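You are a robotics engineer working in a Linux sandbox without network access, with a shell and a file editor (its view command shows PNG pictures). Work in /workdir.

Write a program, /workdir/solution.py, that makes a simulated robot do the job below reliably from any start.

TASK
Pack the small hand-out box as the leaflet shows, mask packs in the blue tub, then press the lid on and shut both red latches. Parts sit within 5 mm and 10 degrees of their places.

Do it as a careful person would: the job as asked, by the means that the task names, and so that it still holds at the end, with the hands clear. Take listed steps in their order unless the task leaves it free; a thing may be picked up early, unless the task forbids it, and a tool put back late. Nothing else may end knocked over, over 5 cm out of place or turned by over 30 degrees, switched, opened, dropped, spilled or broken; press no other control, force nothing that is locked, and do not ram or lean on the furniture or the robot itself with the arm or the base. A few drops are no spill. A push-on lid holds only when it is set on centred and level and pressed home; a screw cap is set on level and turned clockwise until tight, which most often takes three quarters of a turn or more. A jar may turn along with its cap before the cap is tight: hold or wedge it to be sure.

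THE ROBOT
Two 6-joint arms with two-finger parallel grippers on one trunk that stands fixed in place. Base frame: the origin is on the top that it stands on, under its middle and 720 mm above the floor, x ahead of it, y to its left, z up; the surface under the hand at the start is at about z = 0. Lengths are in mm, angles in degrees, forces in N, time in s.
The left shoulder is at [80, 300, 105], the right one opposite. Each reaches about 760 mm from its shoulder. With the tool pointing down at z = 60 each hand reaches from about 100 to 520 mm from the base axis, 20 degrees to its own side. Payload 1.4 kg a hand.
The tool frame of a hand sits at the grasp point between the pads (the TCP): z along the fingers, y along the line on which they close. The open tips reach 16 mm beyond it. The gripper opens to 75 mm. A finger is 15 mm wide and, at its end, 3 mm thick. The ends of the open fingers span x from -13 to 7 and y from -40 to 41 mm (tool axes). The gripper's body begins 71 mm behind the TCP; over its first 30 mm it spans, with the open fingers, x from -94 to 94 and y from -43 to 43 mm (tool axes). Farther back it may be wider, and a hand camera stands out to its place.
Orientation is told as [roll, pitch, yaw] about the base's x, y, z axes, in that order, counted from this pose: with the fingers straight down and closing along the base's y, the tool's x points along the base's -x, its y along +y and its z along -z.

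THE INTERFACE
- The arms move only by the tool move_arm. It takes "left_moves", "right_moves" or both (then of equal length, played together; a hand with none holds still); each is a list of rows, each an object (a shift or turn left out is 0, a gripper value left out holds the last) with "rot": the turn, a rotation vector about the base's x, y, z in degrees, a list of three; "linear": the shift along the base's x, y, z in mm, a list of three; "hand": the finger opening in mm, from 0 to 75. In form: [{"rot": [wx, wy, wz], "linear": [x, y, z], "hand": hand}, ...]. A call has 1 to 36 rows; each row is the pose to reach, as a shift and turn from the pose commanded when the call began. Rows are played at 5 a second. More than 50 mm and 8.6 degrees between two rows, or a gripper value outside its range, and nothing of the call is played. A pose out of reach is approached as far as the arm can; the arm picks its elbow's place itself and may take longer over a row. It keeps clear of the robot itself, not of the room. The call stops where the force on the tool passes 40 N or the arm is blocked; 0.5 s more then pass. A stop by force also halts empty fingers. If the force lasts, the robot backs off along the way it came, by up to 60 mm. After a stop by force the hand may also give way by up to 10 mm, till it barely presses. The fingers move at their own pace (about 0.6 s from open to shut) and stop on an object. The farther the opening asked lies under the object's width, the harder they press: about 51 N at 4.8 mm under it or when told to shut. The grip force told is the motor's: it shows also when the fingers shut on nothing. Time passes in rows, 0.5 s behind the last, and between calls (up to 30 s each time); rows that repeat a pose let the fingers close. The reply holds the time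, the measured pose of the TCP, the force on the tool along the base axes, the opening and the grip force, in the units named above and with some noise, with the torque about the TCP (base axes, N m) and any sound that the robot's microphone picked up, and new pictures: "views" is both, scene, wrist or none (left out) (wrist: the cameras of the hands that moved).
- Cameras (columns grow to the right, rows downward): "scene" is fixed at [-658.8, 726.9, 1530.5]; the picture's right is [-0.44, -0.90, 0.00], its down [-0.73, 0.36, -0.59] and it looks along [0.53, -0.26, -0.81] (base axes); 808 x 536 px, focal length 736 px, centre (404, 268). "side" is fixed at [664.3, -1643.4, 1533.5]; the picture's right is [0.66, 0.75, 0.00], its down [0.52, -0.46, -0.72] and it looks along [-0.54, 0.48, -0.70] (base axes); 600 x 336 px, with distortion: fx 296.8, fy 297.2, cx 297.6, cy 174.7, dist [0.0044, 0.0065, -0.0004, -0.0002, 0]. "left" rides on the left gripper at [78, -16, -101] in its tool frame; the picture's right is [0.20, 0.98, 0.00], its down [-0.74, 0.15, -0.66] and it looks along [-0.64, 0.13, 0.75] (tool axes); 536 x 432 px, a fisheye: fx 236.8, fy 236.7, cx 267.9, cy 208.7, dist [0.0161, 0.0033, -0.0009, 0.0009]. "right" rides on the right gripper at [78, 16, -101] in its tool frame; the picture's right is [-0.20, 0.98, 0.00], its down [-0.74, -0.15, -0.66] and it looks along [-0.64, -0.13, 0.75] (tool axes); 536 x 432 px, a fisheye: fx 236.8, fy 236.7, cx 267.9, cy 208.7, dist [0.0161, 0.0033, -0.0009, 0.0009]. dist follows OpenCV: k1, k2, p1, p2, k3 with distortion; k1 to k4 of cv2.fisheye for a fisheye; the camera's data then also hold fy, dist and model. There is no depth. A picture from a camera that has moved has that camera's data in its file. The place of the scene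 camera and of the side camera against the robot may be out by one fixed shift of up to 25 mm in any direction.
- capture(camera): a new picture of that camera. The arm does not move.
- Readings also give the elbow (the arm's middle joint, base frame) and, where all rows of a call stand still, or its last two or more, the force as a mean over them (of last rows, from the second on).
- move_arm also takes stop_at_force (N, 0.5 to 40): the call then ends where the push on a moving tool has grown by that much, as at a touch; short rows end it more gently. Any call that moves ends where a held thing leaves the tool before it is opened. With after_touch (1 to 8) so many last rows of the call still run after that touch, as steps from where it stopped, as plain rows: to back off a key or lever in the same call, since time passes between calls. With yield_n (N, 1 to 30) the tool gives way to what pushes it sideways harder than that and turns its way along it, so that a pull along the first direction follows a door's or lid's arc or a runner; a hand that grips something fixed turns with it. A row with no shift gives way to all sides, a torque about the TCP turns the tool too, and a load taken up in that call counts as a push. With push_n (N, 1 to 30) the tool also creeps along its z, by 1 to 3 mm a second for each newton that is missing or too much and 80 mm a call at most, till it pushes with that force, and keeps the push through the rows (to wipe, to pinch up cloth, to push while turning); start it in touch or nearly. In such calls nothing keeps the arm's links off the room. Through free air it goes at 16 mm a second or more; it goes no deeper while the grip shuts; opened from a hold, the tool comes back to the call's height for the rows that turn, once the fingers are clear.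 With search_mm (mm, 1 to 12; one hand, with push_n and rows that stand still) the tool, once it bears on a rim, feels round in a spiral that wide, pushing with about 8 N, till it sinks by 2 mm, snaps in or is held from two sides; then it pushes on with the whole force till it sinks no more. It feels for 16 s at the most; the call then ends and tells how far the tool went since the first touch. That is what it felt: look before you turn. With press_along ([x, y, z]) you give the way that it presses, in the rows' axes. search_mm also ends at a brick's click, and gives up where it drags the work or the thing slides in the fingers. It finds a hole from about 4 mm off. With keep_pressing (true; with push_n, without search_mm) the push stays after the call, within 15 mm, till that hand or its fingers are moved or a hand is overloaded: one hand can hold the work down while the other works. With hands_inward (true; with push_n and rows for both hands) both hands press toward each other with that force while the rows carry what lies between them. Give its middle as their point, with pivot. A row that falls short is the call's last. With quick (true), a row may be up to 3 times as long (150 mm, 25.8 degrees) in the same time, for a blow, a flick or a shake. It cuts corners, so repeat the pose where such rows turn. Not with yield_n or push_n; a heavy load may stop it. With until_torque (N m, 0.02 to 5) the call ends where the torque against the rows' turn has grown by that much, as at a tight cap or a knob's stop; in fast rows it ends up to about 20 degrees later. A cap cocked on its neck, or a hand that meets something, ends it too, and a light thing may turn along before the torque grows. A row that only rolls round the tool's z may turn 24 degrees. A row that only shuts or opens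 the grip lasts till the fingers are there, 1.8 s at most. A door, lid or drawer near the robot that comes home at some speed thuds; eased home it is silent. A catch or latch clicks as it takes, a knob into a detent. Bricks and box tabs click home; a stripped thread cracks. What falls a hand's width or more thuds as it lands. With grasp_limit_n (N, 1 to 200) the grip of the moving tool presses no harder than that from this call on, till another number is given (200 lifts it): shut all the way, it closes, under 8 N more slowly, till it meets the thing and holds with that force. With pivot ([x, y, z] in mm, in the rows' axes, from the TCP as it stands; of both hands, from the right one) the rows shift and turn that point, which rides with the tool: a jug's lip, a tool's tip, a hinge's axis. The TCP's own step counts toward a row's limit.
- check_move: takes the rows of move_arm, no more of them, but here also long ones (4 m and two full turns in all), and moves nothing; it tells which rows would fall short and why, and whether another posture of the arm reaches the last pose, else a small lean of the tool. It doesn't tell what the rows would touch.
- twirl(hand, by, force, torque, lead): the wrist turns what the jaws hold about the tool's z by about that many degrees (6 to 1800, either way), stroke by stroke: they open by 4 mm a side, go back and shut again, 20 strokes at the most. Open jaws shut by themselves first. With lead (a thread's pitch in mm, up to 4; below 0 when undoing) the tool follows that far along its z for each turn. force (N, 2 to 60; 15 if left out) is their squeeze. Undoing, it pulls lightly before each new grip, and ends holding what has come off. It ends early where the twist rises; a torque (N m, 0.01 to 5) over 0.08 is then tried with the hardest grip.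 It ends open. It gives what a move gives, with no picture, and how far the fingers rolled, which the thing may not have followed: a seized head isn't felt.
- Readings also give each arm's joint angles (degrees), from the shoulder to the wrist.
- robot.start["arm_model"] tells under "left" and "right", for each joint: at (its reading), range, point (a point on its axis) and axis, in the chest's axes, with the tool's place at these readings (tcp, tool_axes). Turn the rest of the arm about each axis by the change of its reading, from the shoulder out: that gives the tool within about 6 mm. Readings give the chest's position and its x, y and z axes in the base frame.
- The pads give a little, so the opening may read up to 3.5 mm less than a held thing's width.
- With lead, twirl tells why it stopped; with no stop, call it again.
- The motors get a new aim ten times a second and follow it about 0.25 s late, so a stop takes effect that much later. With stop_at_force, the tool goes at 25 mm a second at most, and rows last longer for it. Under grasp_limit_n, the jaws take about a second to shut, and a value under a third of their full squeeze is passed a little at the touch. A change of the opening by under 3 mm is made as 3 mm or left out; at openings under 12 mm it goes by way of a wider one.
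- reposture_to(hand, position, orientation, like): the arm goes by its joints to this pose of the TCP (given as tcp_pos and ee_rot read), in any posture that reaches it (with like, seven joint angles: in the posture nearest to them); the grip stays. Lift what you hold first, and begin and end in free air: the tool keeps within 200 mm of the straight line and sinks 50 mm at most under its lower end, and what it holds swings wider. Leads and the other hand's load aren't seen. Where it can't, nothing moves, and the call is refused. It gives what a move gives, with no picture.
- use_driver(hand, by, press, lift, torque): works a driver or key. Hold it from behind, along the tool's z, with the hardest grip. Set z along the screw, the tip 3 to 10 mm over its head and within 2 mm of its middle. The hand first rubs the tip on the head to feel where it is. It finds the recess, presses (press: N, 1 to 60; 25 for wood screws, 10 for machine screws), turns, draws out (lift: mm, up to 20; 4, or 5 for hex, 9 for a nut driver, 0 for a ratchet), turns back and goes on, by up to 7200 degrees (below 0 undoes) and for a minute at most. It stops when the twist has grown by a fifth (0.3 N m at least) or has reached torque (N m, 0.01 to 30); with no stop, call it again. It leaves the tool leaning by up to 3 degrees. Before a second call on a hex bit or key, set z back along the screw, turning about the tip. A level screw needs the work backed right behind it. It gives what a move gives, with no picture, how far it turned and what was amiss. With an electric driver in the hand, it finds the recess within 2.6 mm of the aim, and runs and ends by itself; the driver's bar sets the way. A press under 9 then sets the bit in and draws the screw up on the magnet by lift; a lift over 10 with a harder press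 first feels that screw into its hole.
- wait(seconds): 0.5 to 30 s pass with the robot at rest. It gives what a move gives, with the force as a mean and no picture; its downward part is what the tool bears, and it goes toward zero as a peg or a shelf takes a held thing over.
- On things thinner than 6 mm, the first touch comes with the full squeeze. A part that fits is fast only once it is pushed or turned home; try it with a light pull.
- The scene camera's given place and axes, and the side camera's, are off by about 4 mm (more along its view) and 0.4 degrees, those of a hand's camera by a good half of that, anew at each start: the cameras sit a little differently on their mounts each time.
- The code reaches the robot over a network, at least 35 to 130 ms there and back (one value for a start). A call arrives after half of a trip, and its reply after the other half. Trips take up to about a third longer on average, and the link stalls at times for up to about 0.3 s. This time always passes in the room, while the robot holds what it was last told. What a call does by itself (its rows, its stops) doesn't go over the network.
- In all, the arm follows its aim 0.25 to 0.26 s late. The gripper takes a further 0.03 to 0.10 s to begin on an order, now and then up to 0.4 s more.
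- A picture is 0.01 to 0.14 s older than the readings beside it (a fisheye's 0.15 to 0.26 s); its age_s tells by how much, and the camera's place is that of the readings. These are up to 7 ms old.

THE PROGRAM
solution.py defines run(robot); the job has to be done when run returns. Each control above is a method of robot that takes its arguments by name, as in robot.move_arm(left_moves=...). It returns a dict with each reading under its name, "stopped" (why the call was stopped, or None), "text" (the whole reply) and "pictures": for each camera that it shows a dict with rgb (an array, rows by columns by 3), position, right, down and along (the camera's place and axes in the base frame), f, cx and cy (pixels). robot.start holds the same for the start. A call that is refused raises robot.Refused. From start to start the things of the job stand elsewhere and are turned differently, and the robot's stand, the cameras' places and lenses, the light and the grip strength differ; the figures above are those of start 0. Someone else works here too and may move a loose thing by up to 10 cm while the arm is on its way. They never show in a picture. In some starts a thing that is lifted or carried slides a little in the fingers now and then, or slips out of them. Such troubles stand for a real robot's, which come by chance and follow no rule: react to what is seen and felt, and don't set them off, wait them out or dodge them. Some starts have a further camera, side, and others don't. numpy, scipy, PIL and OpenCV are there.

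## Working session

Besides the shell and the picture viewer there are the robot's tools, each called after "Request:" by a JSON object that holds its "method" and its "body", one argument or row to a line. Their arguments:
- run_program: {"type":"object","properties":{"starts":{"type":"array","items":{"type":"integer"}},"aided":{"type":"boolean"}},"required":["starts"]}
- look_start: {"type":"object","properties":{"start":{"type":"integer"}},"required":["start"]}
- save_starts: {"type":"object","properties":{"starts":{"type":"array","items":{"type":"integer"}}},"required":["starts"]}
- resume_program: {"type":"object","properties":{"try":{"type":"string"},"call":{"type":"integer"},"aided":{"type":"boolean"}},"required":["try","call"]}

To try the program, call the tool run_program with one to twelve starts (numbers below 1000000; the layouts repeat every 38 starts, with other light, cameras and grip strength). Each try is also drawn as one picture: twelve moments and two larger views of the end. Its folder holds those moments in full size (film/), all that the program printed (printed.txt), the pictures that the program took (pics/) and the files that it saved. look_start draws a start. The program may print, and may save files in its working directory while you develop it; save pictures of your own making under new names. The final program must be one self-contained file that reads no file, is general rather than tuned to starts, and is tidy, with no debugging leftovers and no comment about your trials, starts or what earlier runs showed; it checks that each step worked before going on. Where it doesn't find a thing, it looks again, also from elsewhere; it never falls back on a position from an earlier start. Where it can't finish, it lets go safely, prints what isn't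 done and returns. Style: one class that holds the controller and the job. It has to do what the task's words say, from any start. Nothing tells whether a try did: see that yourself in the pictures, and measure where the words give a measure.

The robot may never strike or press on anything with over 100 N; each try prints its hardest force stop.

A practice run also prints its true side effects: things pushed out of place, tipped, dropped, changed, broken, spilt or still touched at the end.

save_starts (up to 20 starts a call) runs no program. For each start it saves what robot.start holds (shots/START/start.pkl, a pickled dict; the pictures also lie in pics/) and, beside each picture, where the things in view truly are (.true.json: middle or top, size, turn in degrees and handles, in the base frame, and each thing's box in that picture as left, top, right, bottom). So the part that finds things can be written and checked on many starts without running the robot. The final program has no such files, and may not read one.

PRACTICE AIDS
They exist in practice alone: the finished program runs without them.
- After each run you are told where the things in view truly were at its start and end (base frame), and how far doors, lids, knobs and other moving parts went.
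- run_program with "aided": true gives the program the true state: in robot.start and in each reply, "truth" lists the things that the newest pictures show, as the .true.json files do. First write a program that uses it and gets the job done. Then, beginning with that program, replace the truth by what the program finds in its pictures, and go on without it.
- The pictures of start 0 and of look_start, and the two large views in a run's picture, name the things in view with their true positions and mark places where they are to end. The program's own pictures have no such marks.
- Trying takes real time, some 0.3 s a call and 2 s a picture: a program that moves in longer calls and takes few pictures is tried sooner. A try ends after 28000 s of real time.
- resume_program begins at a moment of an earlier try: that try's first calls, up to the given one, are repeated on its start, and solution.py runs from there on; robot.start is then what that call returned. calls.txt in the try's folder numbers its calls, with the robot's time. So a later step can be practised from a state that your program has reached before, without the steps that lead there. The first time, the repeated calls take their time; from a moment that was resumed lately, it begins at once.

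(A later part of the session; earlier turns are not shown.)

```bash
cd /workdir; ls; ls dev; wc -l dev/*.py; cat dev/core.py
```

```text
dev
pics
runs
shots
solution.py
start0
v
G.pkl
a.py
all3.sh
ba0.py
ba1.py
build.py
cam.py
core.py
err1.py
ex1.py
find.py
fing.py
geo.py
gfit.py
kin.py
lids.pkl
o1.txt
o2.txt
plan.py
run1.py
run2.py
run3.py
s3.pkl
see.py
shapes.py
t1.py
t2.py
t3.py
tv.py
vis.py
vw.py
   20 dev/a.py
   27 dev/ba0.py
  122 dev/ba1.py
   11 dev/build.py
   33 dev/cam.py
  146 dev/core.py
   27 dev/err1.py
   29 dev/ex1.py
  134 dev/find.py
   17 dev/fing.py
   48 dev/geo.py
   60 dev/gfit.py
   62 dev/kin.py
  264 dev/plan.py
   14 dev/run1.py
   19 dev/run2.py
   51 dev/run3.py
  372 dev/see.py
   89 dev/shapes.py
   29 dev/t1.py
   21 dev/t2.py
   29 dev/t3.py
   46 dev/tv.py
   69 dev/vis.py
   39 dev/vw.py
 1778 total
import cv2
import numpy as np
from scipy.spatial.transform import Rotation

# ---------------------------------------------------------------- poses (mm, degrees)

DOWN = np.diag([-1.0, 1.0, -1.0])
UP = np.array([0.0, 0.0, 1.0])


def rx(a):
    c, s = np.cos(np.radians(a)), np.sin(np.radians(a))
    return np.array([[1, 0, 0], [0, c, -s], [0, s, c]])


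def ry(a):
    c, s = np.cos(np.radians(a)), np.sin(np.radians(a))
    return np.array([[c, 0, s], [0, 1, 0], [-s, 0, c]])


def rz(a):
    c, s = np.cos(np.radians(a)), np.sin(np.radians(a))
    return np.array([[c, -s, 0], [s, c, 0], [0, 0, 1]])


def rotv(v):
    return cv2.Rodrigues(np.radians(np.asarray(v, float)))[0]


def vec(R):
    return np.degrees(Rotation.from_matrix(R).as_rotvec())


def pose(p=(0, 0, 0), R=None):
    T = np.eye(4)
    T[:3, 3] = p
    if R is not None:
        T[:3, :3] = R
    return T


def flat(x, y, yaw, z=0.0):
    return pose((x, y, z), rz(yaw))


def inv(T):
    return pose(-T[:3, :3].T @ T[:3, 3], T[:3, :3].T)


def apply(T, P):
    return np.asarray(P, float) @ T[:3, :3].T + T[:3, 3]


def nudge(T, d):
    """T shifted by d[:3] and turned about its own origin by d[3:], along the outer axes."""
    return pose(T[:3, 3] + d[:3], rotv(d[3:]) @ T[:3, :3])


def gap(A, B):
    """The nudge that takes B to A."""
    return np.r_[A[:3, 3] - B[:3, 3], vec(A[:3, :3] @ B[:3, :3].T)]


def raised(T, dz):
    return pose(UP * dz) @ T


def heading(T):
    return np.degrees(np.arctan2(T[1, 0], T[0, 0]))


def wrap(a, period=360.0):
    return (a + period / 2) % period - period / 2


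def norm(v):
    return np.linalg.norm(v, axis=-1)


def unit(v):
    return v / (norm(v)[..., None] + 1e-9)


# ---------------------------------------------------------------- the arms

SIDE = {'left': 1.0, 'right': -1.0}
LOW = np.array([-148.0, -88, 12, -88, 2, -118])
HIGH = np.array([173.0, 118, 175, 88, 178, 118])
UPPER, FORE, WRIST, HAND, CRANK = 264.0, (245.0, 60.0), 74.0, 166.3, 44.0


def shoulder(hand):
    return np.array([60.0, 300 * SIDE[hand], 105.0])


def chain(hand, q):
    """Joint points, joint axes and the tool's pose at the joint angles q."""
    s = SIDE[hand]
    R1 = rz(-s * q[0])
    R2, R3, R4 = R1 @ ry(q[1]), R1 @ ry(q[1] + q[2] - 90), R1 @ ry(q[1] + q[2] + q[3] - 180)
    R5 = R4 @ rx(s * (q[4] - 90))
    R = R5 @ rz(s * q[5]) @ DOWN
    p1 = shoulder(hand)
    p2 = p1 + R1[:, 0] * 20
    p3 = p2 + R2[:, 2] * UPPER
    p4 = p3 + R3[:, 0] * FORE[0] + R3[:, 2] * FORE[1]
    p5 = p4 - R4[:, 2] * WRIST
    axes = [-s * UP, R1[:, 1], R1[:, 1], R1[:, 1], s * R4[:, 0], s * R5[:, 2]]
    return np.array([p1, p2, p3, p4, p5, p5]), np.array(axes), pose(p5 + R[:, 2] * HAND + R[:, 0] * CRANK, R)


def fk(hand, q):
    return chain(hand, q)[2]


def ik(hand, T):
    """Joint angles for one or many tool poses, elbow up. Beyond the arm's length the elbow comes out straight."""
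    s, R = SIDE[hand], T[..., :3, :3]
    x, y, z = np.moveaxis(T[..., :3, 3] - R[..., 2] * HAND - R[..., 0] * CRANK - shoulder(hand), -1, 0)
    yaw, M = np.arctan2(y, x), R * np.diag(DOWN)
    ahead = np.cos(yaw) * M[..., 0, 2] + np.sin(yaw) * M[..., 1, 2]
    across = np.cos(yaw)[..., None] * M[..., 1, :] - np.sin(yaw)[..., None] * M[..., 0, :]
    pitch = np.arctan2(ahead, M[..., 2, 2])
    r, z = np.hypot(x, y) - 20 + WRIST * np.sin(pitch), z + WRIST * np.cos(pitch)
    d, f = np.hypot(r, z), np.hypot(*FORE)
    lean = np.arctan2(r, z) - np.arccos(np.clip((UPPER ** 2 + d * d - f * f) / (2 * UPPER * d), -1, 1))
    fore = np.arctan2(FORE[1], FORE[0]) - np.arctan2(z - UPPER * np.cos(lean), r - UPPER * np.sin(lean))
    roll, turn = np.arcsin(np.clip(-across[..., 2], -1, 1)), np.arctan2(across[..., 0], across[..., 1])
    return np.degrees(np.stack([-s * yaw, lean, fore - lean, pitch - fore, s * roll, s * turn], -1)) + (0, 0, 90, 90, 90, 0)


def margin(q):
    """Degrees left to the nearest end of a joint's range."""
    return np.minimum(q - LOW, HIGH - q).min(-1)


def polar(hand, out, r, z, pitch=0.0, turn=0.0):
    """A tool pose told from an arm's foot: bearing and turn count outward, pitch counts inward."""
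    s = SIDE[hand]
    R = rz(s * out)
    return pose(shoulder(hand) * (1, 1, 0) + R[:, 0] * r + UP * z, R @ ry(pitch) @ rz(s * turn) @ DOWN)


def read_pose(reply, hand):
    R = Rotation.from_euler('xyz', reply[hand + '_ee_rot'], degrees=True).as_matrix()
    return pose(reply[hand + '_tcp_pos'], R @ DOWN)
```

```bash
cd /workdir/dev; cat shapes.py
```

```text
from core import *

# ---------------------------------------------------------------- shapes

GREY, GREEN, BLUE, ORANGE, RED, DARK, LIGHT = range(7)


def rounded(l, w, r, z, n=4):
    a = np.radians(np.linspace(0, 90, n))
    q = np.c_[l - r + r * np.cos(a), w - r + r * np.sin(a)]
    q = np.vstack([q, q[::-1] * (-1, 1), -q, q[::-1] * (1, -1)])
    return np.c_[q, np.full(len(q), float(z))]


def ring(r, z):
    return rounded(r, r, r, z, 6)


def slab(x0, x1, y0, y1, z0, z1):
    return np.array([[x0, y0, z0], [x1, y1, z1]], float)


def corners(b):
    return np.array([[x, y, z] for x in b[:, 0] for y in b[:, 1] for z in b[:, 2]])


def outline(colour, *points):
    """A convex body that is seen as a patch of one colour."""
    return colour, 0.0, np.vstack(points).astype(float)


def line(half, *points):
    """A bright strip along a polyline."""
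    return GREY, half, np.vstack(points).astype(float)


def loop(half, points, colour=GREY):
    return (colour,) + line(half, points, points[0])[1:]

G = dict(ma=23, mb=21, mc=43, md=49, me=1, mf=14, wa=30, wb=16.5, wc=28, ba=5.5, bb=31.5, xa=-20.6, xb=87.2, xc=119.3, wz=28.2, rx=146.7, ry=105.0, rz=73.9, rr=13.8, pitch=34, ribz=19.8, ribz2=23.3, wl=45.8, ww=10.3, wr=4.2, wh=57, capr=8.7, capz=50.8, bh=65.7, tl=55.5, tw=94.5, tr=6, tbl=52.9, tbw=92.4, tz=18.0, th=41.9, mw=8.5, ml=49.6, hx=158, hz=59, px=184.5, pz=51.7, lx=190.0, lz=68.3, lw=33.8, lw2=29.6, ll=154, lwid=111, lh=6, lr=16, s1=40.8, s2=76.6, sl=121.8, sh=8.0, hl=58.4, hw=7.3, hz0=28.8, hz1=33.8, sw=7.7, hi=50.7, hb=7, f0=2.6, f1=7.3, f2=24, fz=16.5, fk=-9)
def marks(G):
    g = type('g', (), G)
    ribs = np.arange(-2.5, 3) * g.pitch
    latch = np.array([[x, s * y, z] for x, y, z in ((g.hx, g.lw, g.hz), (g.px, g.lw, g.pz), (g.lx, g.lw2, g.lz)) for s in (1, -1)])
    r = g.wr
    return {
    'box': [loop(2.3, rounded(g.rx, g.ry, g.rr, g.rz))] + [line(1.5, (x, -92, g.wz), (x, 92, g.wz)) for x in (g.xa, g.xb, g.xc)]
        + [line(3.5, (-12, y, g.ribz), (78, y, g.ribz)) for y in ribs] + [line(2.5, (95, y, g.ribz2), (111, y, g.ribz2)) for y in ribs]
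        + [outline(RED, latch * (s, 1, 1)) for s in (1, -1)],
    'tub': [outline(DARK, rounded(g.tl, g.tw, g.tr, g.th), rounded(g.tbl, g.tbw, g.tr, 0))] + [line(4, (-40, y, g.tz), (40, y, g.tz)) for y in ribs],
    'mask': [outline(GREEN, rounded(g.ml, g.mw, 0.1, 56, 2))] + [outline(BLUE, corners(slab(-g.ma, g.ma, y, y, g.mb, g.mc))) for y in (-9, 9)]
        + [outline(GREEN, corners(slab(-g.md, g.md, y, y, g.me, g.mf))) for y in (-9, 9)],
    'wipes': [outline(BLUE, *[rounded(g.wl - i, g.ww - i, r - i + 0.5, z, 3) for i, z in ((r, 0), (0, r), (0, g.wh - r), (r, g.wh))])]
        + [outline(ORANGE, rounded(g.wa, g.wb, 6, y, 3)[:, [0, 2, 1]] + (0, 0, g.wc)) for y in (-10.5, 10.5)],
    'bottle': [outline(ORANGE, ring(g.capr, g.capz), ring(g.capr, g.bh))] + [loop(1.8, ring(13, z), ORANGE) for z in (g.ba, g.bb)],
    'lid': [outline(RED, corners(slab(-g.hl, g.hl, -g.hw, g.hw, g.hz0, g.hz1)))]
        + [outline(RED, corners(slab(s * g.hi, s * g.hl, -g.hw, g.hw, g.hb, g.hz0))) for s in (1, -1)]
        + [outline(LIGHT, corners(slab(-g.sl, g.sl, y - g.sw, y + g.sw, g.sh, g.sh))) for y in (-g.s2, -g.s1, g.s1, g.s2)],
    'fingers': [(DARK, -1.0, np.array([(5.1, -18.9, -42), (3.5, -6.3, -9), (4.3, -1.9, 16), (4.3, 1.9, 16), (3.5, 6.3, -9), (5.1, 18.9, -42)]))],
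    }
MARKS = marks(G)
RIBS = np.arange(-2.5, 3) * 34.0
SLOTS = np.arange(-2, 3) * 34.0
SOLIDS = {
    'box': [slab(-122 + 100, -19, -97, 97, 0, 28), slab(85.7, 88.7, -97, 97, 0, 28), slab(117.8, 120.8, -97, 97, 0, 28)]
        + [slab(-20, 120, y - 3.5, y + 3.5, 0, 22) for y in RIBS] + [slab(157, 191, -35, 35, 51, 70), slab(-191, -157, -35, 35, 51, 70)],
    'tub': [slab(-56, -52, -95, 95, 0, 44), slab(52, 56, -95, 95, 0, 44), slab(-56, 56, -95, -91, 0, 44), slab(-56, 56, 91, 95, 0, 44)]
        + [slab(-53, 53, y - 4.5, y + 4.5, 0, 19) for y in RIBS],
    'mask': [slab(-50, 50, -9, 9, 0, 56)],
    'wipes': [slab(-48, 48, -10.5, 10.5, 0, 56)],
    'bottle': [slab(-12, 12, -12, 12, 0, 45), slab(-8.5, 8.5, -8.5, 8.5, 45, 66)],
    'lid': [slab(-59, 59, -7.5, 7.5, 27, 35), slab(-59, -51, -7.5, 7.5, 8, 27), slab(51, 59, -7.5, 7.5, 8, 27)],
    'fingers': [slab(0, 0, 0, 0, 0, 0)],
}
CLEAR_SOLIDS = {
    'box': [slab(-150, -141, -107, 107, 0, 75), slab(141, 150, -107, 107, 0, 75), slab(-150, 150, -107, -99, 0, 75), slab(-150, 150, 99, 107, 0, 75)],
    'lid': [slab(-153, 153, -111, 111, 0, 10)],
}
BOUNDS = {kind: np.array([np.min(SOLIDS[kind] + CLEAR_SOLIDS.get(kind, []), (0, 1)), np.max(SOLIDS[kind] + CLEAR_SOLIDS.get(kind, []), (0, 1))])
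          for kind in SOLIDS}
BOUNDS['box'] = slab(-150, 150, -107, 107, 0, 75)
# A finger's sections: place along the tool, back edge, thickness.
FINGER = ((16.5, -10, 2.8), (-9, -31, 7), (-38, -65, 18), (-54, -94, 24))


def finger(width, side, part):
    """Corners of one of the three convex pieces of a finger, in tool axes."""
    return np.array([[x, side * (width / 2 + y), z] for z, back, thick in FINGER[part:part + 2]
                     for x in (7.5, back) for y in (0, thick)])
```

```bash
cd /workdir/dev; cat see.py
```

```text
from shapes import *

# ---------------------------------------------------------------- pictures

ROWS = 304


def hull(V, eye):
    """Those of the points V that make their outline as seen from eye, in order."""
    d = unit(V.mean(0) - eye)
    u = unit(np.cross(d, (0.31, 0.52, 0.8)))
    Q = (V - eye) @ np.column_stack([u, np.cross(d, u), d])
    order = cv2.convexHull((1000 * Q[:, :2] / np.maximum(Q[:, 2:], 1)).astype(np.float32), returnPoints=False).ravel()
    return np.r_[order, order[0]]


def spread(V, order, step):
    """Evenly spaced places along a polyline: the two ends of each one's segment and its share of it."""
    a, b = order[:-1], order[1:]
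    length = norm(V[b] - V[a])
    run = np.r_[0, np.cumsum(length)]
    n = max(1, int(run[-1] / step))
    s = (np.arange(n) + 0.5) * run[-1] / n
    k = np.searchsorted(run, s) - 1
    return a[k], b[k], ((s - run[k]) / length[k])[:, None]


def sample(image, uv):
    uv = uv.astype(np.float32)
    if uv.ndim == 2:
        return sample(image, uv[:, None])[:, 0]
    return cv2.remap(image, uv[..., 0], uv[..., 1], cv2.INTER_LINEAR, borderMode=cv2.BORDER_CONSTANT)


def ramp(x, low, high):
    return np.clip((x - low) / (high - low), 0, 1)


class Shot:
    """A hand camera's picture: its lens, its colour maps and the arm's readings."""

    def __init__(self, hand, reply):
        pic = reply['pictures'][hand]
        self.hand, self.width = hand, reply[hand + '_width']
        self.q = ik(hand, read_pose(reply, hand))
        self.focal, self.centre = np.array([pic['f'], pic['fy']]), np.array([pic['cx'], pic['cy']])
        self.dist = np.r_[np.array(pic['dist'])[::-1], 1]
        self.rgb = pic['rgb'][:ROWS]
        self.slack = np.zeros(6)
        self.T = self.tool = self.clear = self.maps = self.patches = None

    def pixels(self, Q):
        r = np.hypot(Q[..., 0], Q[..., 1]) + 1e-9
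        angle = np.arctan2(r, Q[..., 2])
        bent = angle * np.polyval(self.dist, np.minimum(angle * angle, 2.5))
        return Q[..., :2] * (bent / r)[..., None] * self.focal + self.centre

    def project(self, P):
        return self.pixels((P - self.T[:3, 3]) @ self.T[:3, :3])

    def sees(self, uv):
        return sample(self.clear, uv) > 0.9

    def mask_hand(self):
        """Marks the pixels that lie in the lens's circle and not on the hand."""
        hidden = np.zeros(self.rgb.shape[:2], np.uint8)
        eye = apply(inv(self.tool), self.T[:3, 3])
        for V in [finger(self.width, s, k) for s in (1, -1) for k in range(3)] + [corners(slab(-90, 10, -48, 48, -75, -60))]:
            a, b, f = spread(V, hull(V, eye), 2.0)
            cv2.fillPoly(hidden, [self.project(apply(self.tool, V[a] + (V[b] - V[a]) * f)).astype(np.int32)], 1)
        clear = np.zeros_like(hidden)
        cv2.circle(clear, tuple(self.centre.astype(int)), 260, 1, -1)
        clear[:2] = clear[-2:] = 0
        self.clear = (clear * (1 - cv2.dilate(hidden, np.ones((9, 9), np.uint8)))).astype(np.float32)

    def table_colours(self):
        x, y = np.meshgrid(np.arange(100, 520, 12.0), np.arange(-450, 600, 12.0))
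        uv = self.project(np.c_[x.ravel(), y.ravel(), np.zeros(x.size)])
        uv = uv[self.sees(uv)]
        return sample(cv2.blur(self.rgb, (3, 3)), uv).astype(float) if len(uv) else np.zeros((0, 3))

    def develop(self, tint):
        """Contrast maps to find edges in, and maps of how much each pixel looks like each kind of thing."""
        image = cv2.GaussianBlur(self.rgb.astype(np.float32), (0, 0), 0.7) / tint.astype(np.float32)
        level = np.percentile(image.mean(2)[self.clear > 0], 75)
        R, G, B = cv2.split(image / np.float32(level))
        Y = (R + G + B) / 3
        near, wide = cv2.GaussianBlur(Y, (0, 0), 3) + 0.1, cv2.GaussianBlur(Y, (0, 0), 10) + 0.1
        self.maps = [Y / wide, (G - R - 2 * np.maximum(B - G, 0)) / near, (B - R) / near, (R - B) / near, (R - G) / near,
                     -Y / wide, 3 * Y / wide]
        u, v = (R - G) / (Y + 0.05), (G - B) / (Y + 0.05)
        blue = ramp(-u, 0.08, 0.22) * ramp(-v, 0.03, 0.13)
        self.patches = {GREEN: ramp(-u, 0.2, 0.42) * ramp(v, 0, 0.14) * ramp(Y, 0.15, 0.3),
                        BLUE: blue * ramp(Y, 0.4, 0.6), DARK: blue * ramp(-Y, -0.65, -0.45),
                        ORANGE: ramp(u, 0.28, 0.5) * ramp(v, 0.2, 0.35) * ramp(Y, 0.25, 0.45),
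                        RED: ramp(u, 0.35, 0.65) * ramp(-v, -0.3, -0.17)}

    def contrast(self, colour, uv, n, half, offsets):
        """How sharply a map falls along n at each offset or, with a half width, shows a bright strip there."""
        def fall(o):
            at = uv[:, None] + n[:, None] * o[..., None]
            return sample(self.maps[colour], at - 0.8 * n[:, None]) - sample(self.maps[colour], at + 0.8 * n[:, None])
        offsets = np.broadcast_to(offsets, (len(uv), len(offsets)))
        if half.max() <= 0:
            return np.maximum(fall(offsets), 0)
        half = np.maximum(half, 1.2)[:, None]
        return np.sqrt(np.maximum(fall(offsets + half), 0) * np.maximum(-fall(offsets - half), 0))


# ---------------------------------------------------------------- what is where

# An arm's errors: joint zeros, shift and tilt of its foot, the camera's mount, sag, joint gains.
ARM_SPREAD = np.array([1, 1, 1.2, 4, 3, 2.5] + [15, 10, 10, 0.7, 0.8] + [2.6, 2.6, 2.6, 0.25, 0.25, 0.25] + [0.1, 0.1, 0.35] + [0.006] * 6)
MOUNT = slice(11, 17)
NA = len(ARM_SPREAD)
SLACK = np.array([0.5, 0.5, 0.5, 0.15, 0.15, 0.15])
STANDING = np.array([12, 12, 0.3, 0.15, 0.15, 8])
EDGE_NOISE = 1.3


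def joint_terms(q):
    """How each of the zeros, sags and gains bears on each joint."""
    lean, fore, pitch = np.radians([q[1], q[1] + q[2] - 90, q[1] + q[2] + q[3] - 180])
    wrist = -1.7 * np.sin(pitch)
    elbow = 4.9 * np.cos(fore - 0.24) + wrist
    sag = np.zeros((6, 3))
    sag[1, 0], sag[2, 1], sag[3, 2] = 8.5 * np.sin(lean) + elbow - 8.5, elbow - 5, wrist
    return np.hstack([np.eye(6), np.zeros((6, 11)), sag, np.diag(q - (0, 25, 73, 80, 90, 0))])


class Thing:
    """Something of the job. T is its pose in the base frame, or in the tool frame of its holder."""

    def __init__(self, kind, T):
        self.kind, self.T = kind, T
        self.holder = None
        self.packed = False
        self.marks, self.solids, self.clear_solids = MARKS[kind], SOLIDS[kind], CLEAR_SOLIDS.get(kind, [])
        self.bounds = BOUNDS[kind]


class Scene:
    """One joint estimate of the arms' errors and the things' poses, fitted to edges in the pictures."""

    def __init__(self, start):
        self.errors = {hand: np.zeros(NA) for hand in SIDE}
        self.mount, self.tint, self.greys = {}, {}, {hand: [] for hand in SIDE}
        for hand in SIDE:
            pic = start['pictures'][hand]
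            axes = Rotation.from_matrix(np.column_stack([pic['right'], pic['down'], pic['along']])).as_matrix()
            self.mount[hand] = inv(read_pose(start, hand)) @ pose(pic['position'], axes)
        self.things = []
        self.cov = np.diag(np.tile(ARM_SPREAD, 2) ** 2)
        for hand in SIDE:
            A = np.zeros((3, 2 * NA))
            A[:, self.columns(hand)] = self.sensitivity(hand, ik(hand, polar(hand, 0, 340, 130)), np.eye(4))[:3]
            A[:, self.columns(hand)[MOUNT]] = 0
            self.cov = np.linalg.inv(np.linalg.inv(self.cov) + A.T @ A / 5.0 ** 2)

    def columns(self, what):
        if isinstance(what, str):
            return NA * list(SIDE).index(what) + np.arange(NA)
        return 2 * NA + 6 * self.things.index(what) + np.arange(6)

    def add(self, kind, T, spread_=STANDING):
        thing = Thing(kind, T)
        self.things.append(thing)
        self.cov = np.pad(self.cov, (0, 6))
        self.doubt(thing, spread_)
        return thing

    def remove(self, thing):
        columns = self.columns(thing)
        self.cov = np.delete(np.delete(self.cov, columns, 0), columns, 1)
        self.things.remove(thing)

    def doubt(self, what, by, anew=False):
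        columns = self.columns(what)
        if anew:
            self.cov[columns] = self.cov[:, columns] = 0
        self.cov[columns, columns] += np.square(by)

    def foot(self, hand):
        e, at = self.errors[hand], pose(shoulder(hand))
        return nudge(at, np.r_[e[6:11], 0]) @ inv(at)

    def true_pose(self, hand, q):
        """Where the tool really is when its joints read q."""
        return self.foot(hand) @ fk(hand, q + joint_terms(q) @ self.errors[hand])

    def joints_for(self, hand, T):
        """What the joints read when the tool really is at T."""
        true = ik(hand, inv(self.foot(hand)) @ T)
        return true - joint_terms(true - self.errors[hand][:6]) @ self.errors[hand]

    def sensitivity(self, hand, q, mount):
        """The nudge of a frame on the tool for each of the arm's errors."""
        terms = joint_terms(q)
        points, axes, tool = chain(hand, q + terms @ self.errors[hand])
        at, R = apply(tool, mount[:3, 3]), tool[:3, :3]
        A = np.vstack([np.radians(np.cross(axes, at - points)).T, axes.T]) @ terms
        A[:3, 6:9], A[3:5, 9:11] = np.eye(3), np.eye(2)
        A[:3, 9:11] = np.radians(np.cross(np.eye(3)[:2], at - points[0])).T
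        A[:3, 11:14] = A[3:, 14:17] = R
        return A

    def aim(self, shot):
        shot.tool = nudge(self.true_pose(shot.hand, shot.q), shot.slack)
        shot.T = shot.tool @ nudge(self.mount[shot.hand], self.errors[shot.hand][MOUNT])

    def shot(self, hand, reply):
        shot = Shot(hand, reply)
        self.aim(shot)
        shot.mask_hand()
        colours = shot.table_colours()
        colours = colours[(colours.min(1) > 50) & (colours.max(1) < 250)]
        self.greys[hand].append(colours[::4] / colours[::4].mean(1, keepdims=True))
        greys = np.vstack(self.greys[hand][:12])
        shot.develop(np.median(greys, 0) if len(greys) > 30 else np.ones(3))
        return shot

    def place(self, thing, shot):
        return shot.tool @ thing.T if thing.holder else thing.T

    def hidden(self, shot, P, owner=None):
        """Which of the points lie behind a solid thing."""
        eye, out = shot.T[:3, 3], np.zeros(len(P), bool)
        for thing in self.things:
            if thing.holder not in (None, shot.hand):
                continue
            back = inv(self.place(thing, shot))
            boxes, start = np.array(thing.solids), apply(back, eye)
            ray = apply(back, P) - start + 1e-6
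            ends = (boxes[None] - start) / ray[:, None, None]
            enter, leave = ends.min(2).max(2), ends.max(2).min(2)
            last = 1 - np.where(owner == self.things.index(thing), 12, 1) / norm(ray)
            out |= ((enter < leave) & (leave > 0) & (enter < last[:, None])).any(1)
        return out

    def edges(self, shot, things):
        """Points along the things' marks that the shot can show, with the direction across each mark."""
        eye, parts = shot.T[:3, 3], []
        for thing in things:
            T = self.place(thing, shot)
            local = apply(inv(T), eye)
            if thing.holder not in (None, shot.hand) or norm(local) > (800 if thing.kind == 'box' else 650):
                continue
            for k, (colour, half, V) in enumerate(thing.marks):
                order = np.arange(len(V)) if half else hull(V, local)
                a, b, f = spread(V, order, 3.0 if colour == ORANGE or half < 0 else 6.0)
                P = V[a] + (V[b] - V[a]) * f
                across = unit(np.cross(V[b] - V[a], P - local))
                if np.sum(across * (P - V.mean(0))) < 0:
                    across = -across
                parts.append(np.c_[P, apply(T, P), across @ T[:3, :3].T,
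                                   np.tile((self.things.index(thing), colour, half, k), (len(P), 1)), a, b, f])
        E = np.vstack(parts) if parts else np.zeros((0, 16))
        if len(E):
            E = E[shot.sees(shot.project(E[:, 3:6])) | (E[:, 11] < 0)]
        if len(E):
            E = E[~self.hidden(shot, E[:, 3:6], E[:, 9])]
        uv = shot.project(E[:, 3:6])
        step = shot.project(E[:, 3:6] + E[:, 6:9]) - uv
        return dict(local=E[:, :3], P=E[:, 3:6], across=E[:, 6:9], owner=E[:, 9].astype(int), colour=E[:, 10].astype(int),
                    uv=uv, n=unit(step), scale=norm(step), half=E[:, 11] * norm(step), mark=E[:, 12].astype(int), abf=E[:, 13:])

    def responses(self, shot, e, offsets):
        out = np.zeros((len(e['uv']), len(offsets)), np.float32)
        for colour, strip in set(zip(e['colour'], e['half'] > 0)):
            k = (e['colour'] == colour) & ((e['half'] > 0) == strip)
            out[k] = shot.contrast(colour, e['uv'][k], e['n'][k], e['half'][k], offsets)
        return out

    def measure(self, shot, things, reach):
        """Each edge point with how far off the picture shows it (pixels) and how clearly."""
        e = self.edges(shot, things)
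        offsets = np.arange(-reach, reach + 0.1, 0.5)
        found = self.responses(shot, e, offsets)
        rows, last = np.arange(len(found)), len(offsets) - 2
        k = np.clip(np.argmax(found * np.exp(-(offsets / reach) ** 2), 1), 1, last)
        for _ in range(2):
            k = np.clip(k + np.sign(found[rows, k + 1] - found[rows, k]).clip(0).astype(int) - (found[rows, k - 1] > found[rows, k]), 1, last)
        a, b, c = found[rows, k - 1], found[rows, k], found[rows, k + 1]
        e['off'] = offsets[k] + 0.5 * np.clip(0.5 * (a - c) / np.minimum(a - 2 * b + c, -1e-6), -1, 1)
        e['clarity'] = ramp(b, 0.02, np.where(e['colour'] == GREY, 0.08, 0.15)) * (b >= np.maximum(a, c))
        return e

    def slopes(self, e, about):
        """Pixels that each edge point moves across its mark for a nudge about a point."""
        g = e['across'] * e['scale'][:, None]
        return np.hstack([g, np.radians(np.cross(e['P'] - about, g))])

    def jacobian(self, shot, e):
        """Pixels that each edge point moves for each unknown; the last six columns are for the shot's own slack."""
        J = np.zeros((len(e['uv']), len(self.cov) + 6))
        arm = self.columns(shot.hand)
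        J[:, arm] = -self.slopes(e, shot.T[:3, 3]) @ self.sensitivity(shot.hand, shot.q, self.mount[shot.hand])
        J[:, -6:] = -self.slopes(e, shot.tool[:3, 3])
        for owner in np.unique(e['owner']):
            thing, k = self.things[owner], np.flatnonzero(e['owner'] == owner)
            slopes = self.slopes(e, self.place(thing, shot)[:3, 3])[k]
            if thing.holder:
                slopes = (slopes.reshape(-1, 3) @ shot.tool[:3, :3]).reshape(-1, 6)
                J[np.ix_(k, np.setdiff1d(np.arange(J.shape[1]), arm[MOUNT]))] = 0
            J[np.ix_(k, self.columns(thing))] = slopes
        return J

    def shift(self, step):
        for hand in SIDE:
            self.errors[hand] = self.errors[hand] + step[self.columns(hand)]
        for thing in self.things:
            thing.T = nudge(thing.T, step[self.columns(thing)])

    def state(self):
        return dict(self.errors), list(self.things), [thing.T for thing in self.things], self.cov.copy()

    def restore(self, state):
        self.errors, self.things, self.cov = dict(state[0]), list(state[1]), state[3].copy()
        for thing, T in zip(self.things, state[2]):
            thing.T = T

    def seek(self, shot, things):
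        """Searches all that is still in doubt for the best match with one picture, and goes there."""
        self.aim(shot)
        e = self.edges(shot, things)
        if len(e['uv']) < 12:
            return
        offsets = np.arange(-40, 40.1, 0.5)
        found = np.minimum(self.responses(shot, e, offsets), np.where(e['colour'] == GREY, 0.15, 0.4)[:, None])
        found = cv2.GaussianBlur(found, (0, 1), 2.5)
        found[:, [0, -1]] = 0
        L = np.linalg.cholesky(self.cov)
        U, S, V = (part[..., :8] if i < 2 else part[:8] for i, part in enumerate(np.linalg.svd(self.jacobian(shot, e)[:, :-6] @ L, False)))
        rng, rows = np.random.default_rng(0), np.arange(len(found))
        tries = np.vstack([np.zeros(8), rng.normal(size=(5000, 8))])
        for width in 0.55 ** np.arange(1, 8):
            at = np.clip(np.round(2 * (tries @ (U * S).T - offsets[0])).astype(int), 0, len(offsets) - 1)
            best = tries[np.argsort(0.05 * np.sum(tries ** 2, 1) - found[rows, at].sum(1))[:40]]
            tries = np.vstack([best, best[rng.integers(0, 40, 1500)] + rng.normal(size=(1500, 8)) * width])
        self.shift(L @ V.T @ best[0])
        self.aim(shot)

    def fit(self, shots, things, reaches=(5, 4, 3, 3), keep=True):
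        """Draws the estimate toward the pictures. With keep, what they tell is also counted as known from now on."""
        prior = np.linalg.inv(self.cov)
        n = len(prior)
        moved = np.concatenate([np.zeros(n)] + [shot.slack for shot in shots])
        for reach in reaches:
            H = np.zeros((len(moved), len(moved)))
            H[:n, :n], H[n:, n:] = prior, np.diag(np.tile(SLACK, len(shots)) ** -2)
            pull = -H @ moved
            for i, shot in enumerate(shots):
                self.aim(shot)
                e = shot.e = self.measure(shot, things, reach)
                J, k = self.jacobian(shot, e), np.r_[:n, n + 6 * i + np.arange(6)]
                weight = e['w'] = e['clarity'] / (1 + (e['off'] / (0.45 * reach)) ** 2) ** 2 / EDGE_NOISE ** 2
                H[np.ix_(k, k)] += J.T @ (J * weight[:, None])
                pull[k] += J.T @ (weight * e['off'])
            step = np.linalg.solve(H, pull)
            moved += step
            self.shift(step)
            for i, shot in enumerate(shots):
                shot.slack = moved[n + 6 * i:n + 6 * i + 6].copy()
                self.aim(shot)
        if keep:
            self.cov = np.linalg.inv(H)[:n, :n]

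    def support(self, shots, thing):
        """The share of a thing's edge points that the pictures bear out, and how many of them they could show."""
        found = [self.measure(shot, [thing], 3) for shot in shots]
        good = np.concatenate([e['clarity'] * (np.abs(e['off']) < 1.5) for e in found])
        return good.sum() / max(len(good), 1), len(good)
```

```bash
cd /workdir/dev; cat find.py
```

```text
from see import *

# ---------------------------------------------------------------- finding things

CELL = 3.0
GRID = np.stack(np.meshgrid(np.arange(0, 790, CELL), np.arange(-790, 850, CELL), indexing='ij'), -1)
# What each kind shows from above: colour, height, half length, half width.
TOPS = {'mask': (GREEN, 56, 49, 8.5), 'wipes': (BLUE, 54, 46, 10), 'bottle': (ORANGE, 59, 9, 9),
        'tub': (DARK, 35, 55, 94), 'lid': (RED, 31, 59, 8.5)}
COUNTS = {'tub': 1, 'lid': 1, 'mask': 5, 'wipes': 5, 'bottle': 5}


def plan_view(shots, colour, z, grow=0):
    """One colour's map of the level z, as the shots agree on it."""
    P = np.dstack([GRID, np.full(GRID.shape[:2], z)])
    total, weights = 0, 0.03
    for shot in shots:
        uv, away = shot.project(P), norm(P - shot.T[:3, 3])
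        weight = sample(shot.clear, uv) * (300 / np.maximum(away, 250)) ** 2 * (shot.T[2, 3] - z) / away
        patch = sample(shot.patches[colour] * shot.clear, uv)
        if grow:
            patch = cv2.dilate(cv2.blur(patch, (5, 5)), cv2.getStructuringElement(cv2.MORPH_ELLIPSE, (grow, grow)))
        total, weights = total + weight * patch, weights + weight
    return (total / weights).astype(np.float32)


def peaks(scores, yaws, apart, count, least):
    """The best places in a stack of score maps, one map for each yaw."""
    best, which, out = np.max(scores, 0), np.argmax(scores, 0), []
    while len(out) < count and best.max() > least:
        at = np.unravel_index(np.argmax(best), best.shape)
        out.append((best[at], flat(*GRID[at], yaws[which[at]])))
        best[norm(GRID - GRID[at]) < apart] = 0
    return out


def patch_places(shots, colour, z, length, width, count):
    """Places where a rectangle of one colour stands out at the level z."""
    view, yaws = plan_view(shots, colour, z), np.arange(0, 180, 180 if length == width else 5)
    n = int((np.hypot(length, width) + 12) / CELL)
    around = np.stack(np.meshgrid(*[np.arange(-n, n + 1) * CELL] * 2, indexing='ij'), -1)
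    scores = []
    for yaw in yaws:
        outside = np.max(np.abs(around @ rz(yaw)[:2, :2]) - (length, width), -1)
        inner, rim = ramp(-outside, 0, 3), ramp(outside, 1, 4) * (outside < 12)
        scores.append(cv2.filter2D(view, -1, inner / inner.sum() - 0.7 * rim / rim.sum(), borderType=cv2.BORDER_CONSTANT))
    return peaks(scores, yaws, max(min(length, width) + 12, 0.6 * length), count, 0.15)


def box_places(shots):
    """Places with a red latch at either end."""
    view = cv2.GaussianBlur(plan_view(shots, RED, 62, 9), (0, 0), 4)
    yaws = np.arange(0, 180, 2)
    ends = [[sample(view, (GRID - GRID[0, 0] + s * 175 * rz(yaw)[:2, 0])[..., ::-1] / CELL) for s in (1, -1)] for yaw in yaws]
    return peaks([np.sqrt(a * b) for a, b in ends], yaws, 50, 3, 0.1)


class Finder(Scene):
    """A scene that can also find its things."""

    def richest(self, shots, things):
        for shot in shots:
            self.aim(shot)
        counts = [np.sum(self.edges(shot, things)['scale']) for shot in shots]
        return [shots[i] for i in np.argsort(counts)[::-1] if counts[i] > 0]

    def find_box(self, shots):
        """Finds the box, and with it the greater part of the arms' errors."""
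        before, tried = self.state(), []
        for _, T in box_places(shots):
            for turn in (0, 180):
                box = self.add('box', T @ flat(0, 0, turn), [15, 15, 0.3, 0.1, 0.1, 4])
                loose, good = self.cov.copy(), self.richest(shots, [box])[:8]
                for shot in good:
                    shot.slack = np.zeros(6)
                    self.seek(shot, [box])
                    if shot is good[0]:
                        self.seek(shot, [box])
                    self.fit([shot], [box], (5, 4, 3), keep=self.support([shot], box)[0] > 0.4)
                self.cov = loose
                self.fit(good, [box], (4, 3), keep=False)
                tried.append((self.support(good, box)[0], self.state()))
                self.restore(before)
            if max(score for score, _ in tried) > 0.6:
                break
        print('box', [round(float(s), 2) for s, _ in tried])
        if not tried:
            return None
        score, state = max(tried, key=lambda found: found[0])
        if score < 0.4:
            return None
        self.restore(state)
        for shot in shots:
            shot.slack = np.zeros(6)
            self.aim(shot)
        return self.things[-1]

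    def clashes(self, thing):
        """Whether a thing would share table room with another."""
        low, high = thing.bounds
        points = apply(thing.T, low + (high - low) * (0.12 + 0.19 * np.indices((5, 5, 5)).reshape(3, -1).T))
        for other in self.things:
            if other is not thing and not other.holder:
                at = apply(inv(other.T), points)
                if np.all((at > other.bounds[0]) & (at < other.bounds[1]), 1).any():
                    return True
        return False

    def find(self, shots, kind):
        """Adds the things of a kind that are still missing, as far as the shots show them."""
        missing = COUNTS[kind] - sum(thing.kind == kind for thing in self.things)
        found = []
        for score, T in patch_places(shots, *TOPS[kind], 3 * COUNTS[kind] + 2) if missing else []:
            before = self.state()
            thing = self.add(kind, T, STANDING / (2, 2, 1, 1, 1, 2))
            good = [] if self.clashes(thing) else self.richest(shots, [thing])[:5]
            if good:
                slack = [shot.slack for shot in good]
                self.fit(good, [thing], (6, 4, 3), keep=False)
                found.append((score + self.support(good, thing)[0], thing.T, score))
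                for shot, old in zip(good, slack):
                    shot.slack = old
            self.restore(before)
        found.sort(key=lambda f: -f[0])
        print(kind, [(round(float(f[2]), 2), round(float(f[0] - f[2]), 2)) for f in found])
        for score, T, _ in found:
            if missing and score > 0.75:
                thing = self.add(kind, T)
                if self.clashes(thing):
                    self.remove(thing)
                else:
                    missing -= 1
        for shot in shots:
            self.aim(shot)
```

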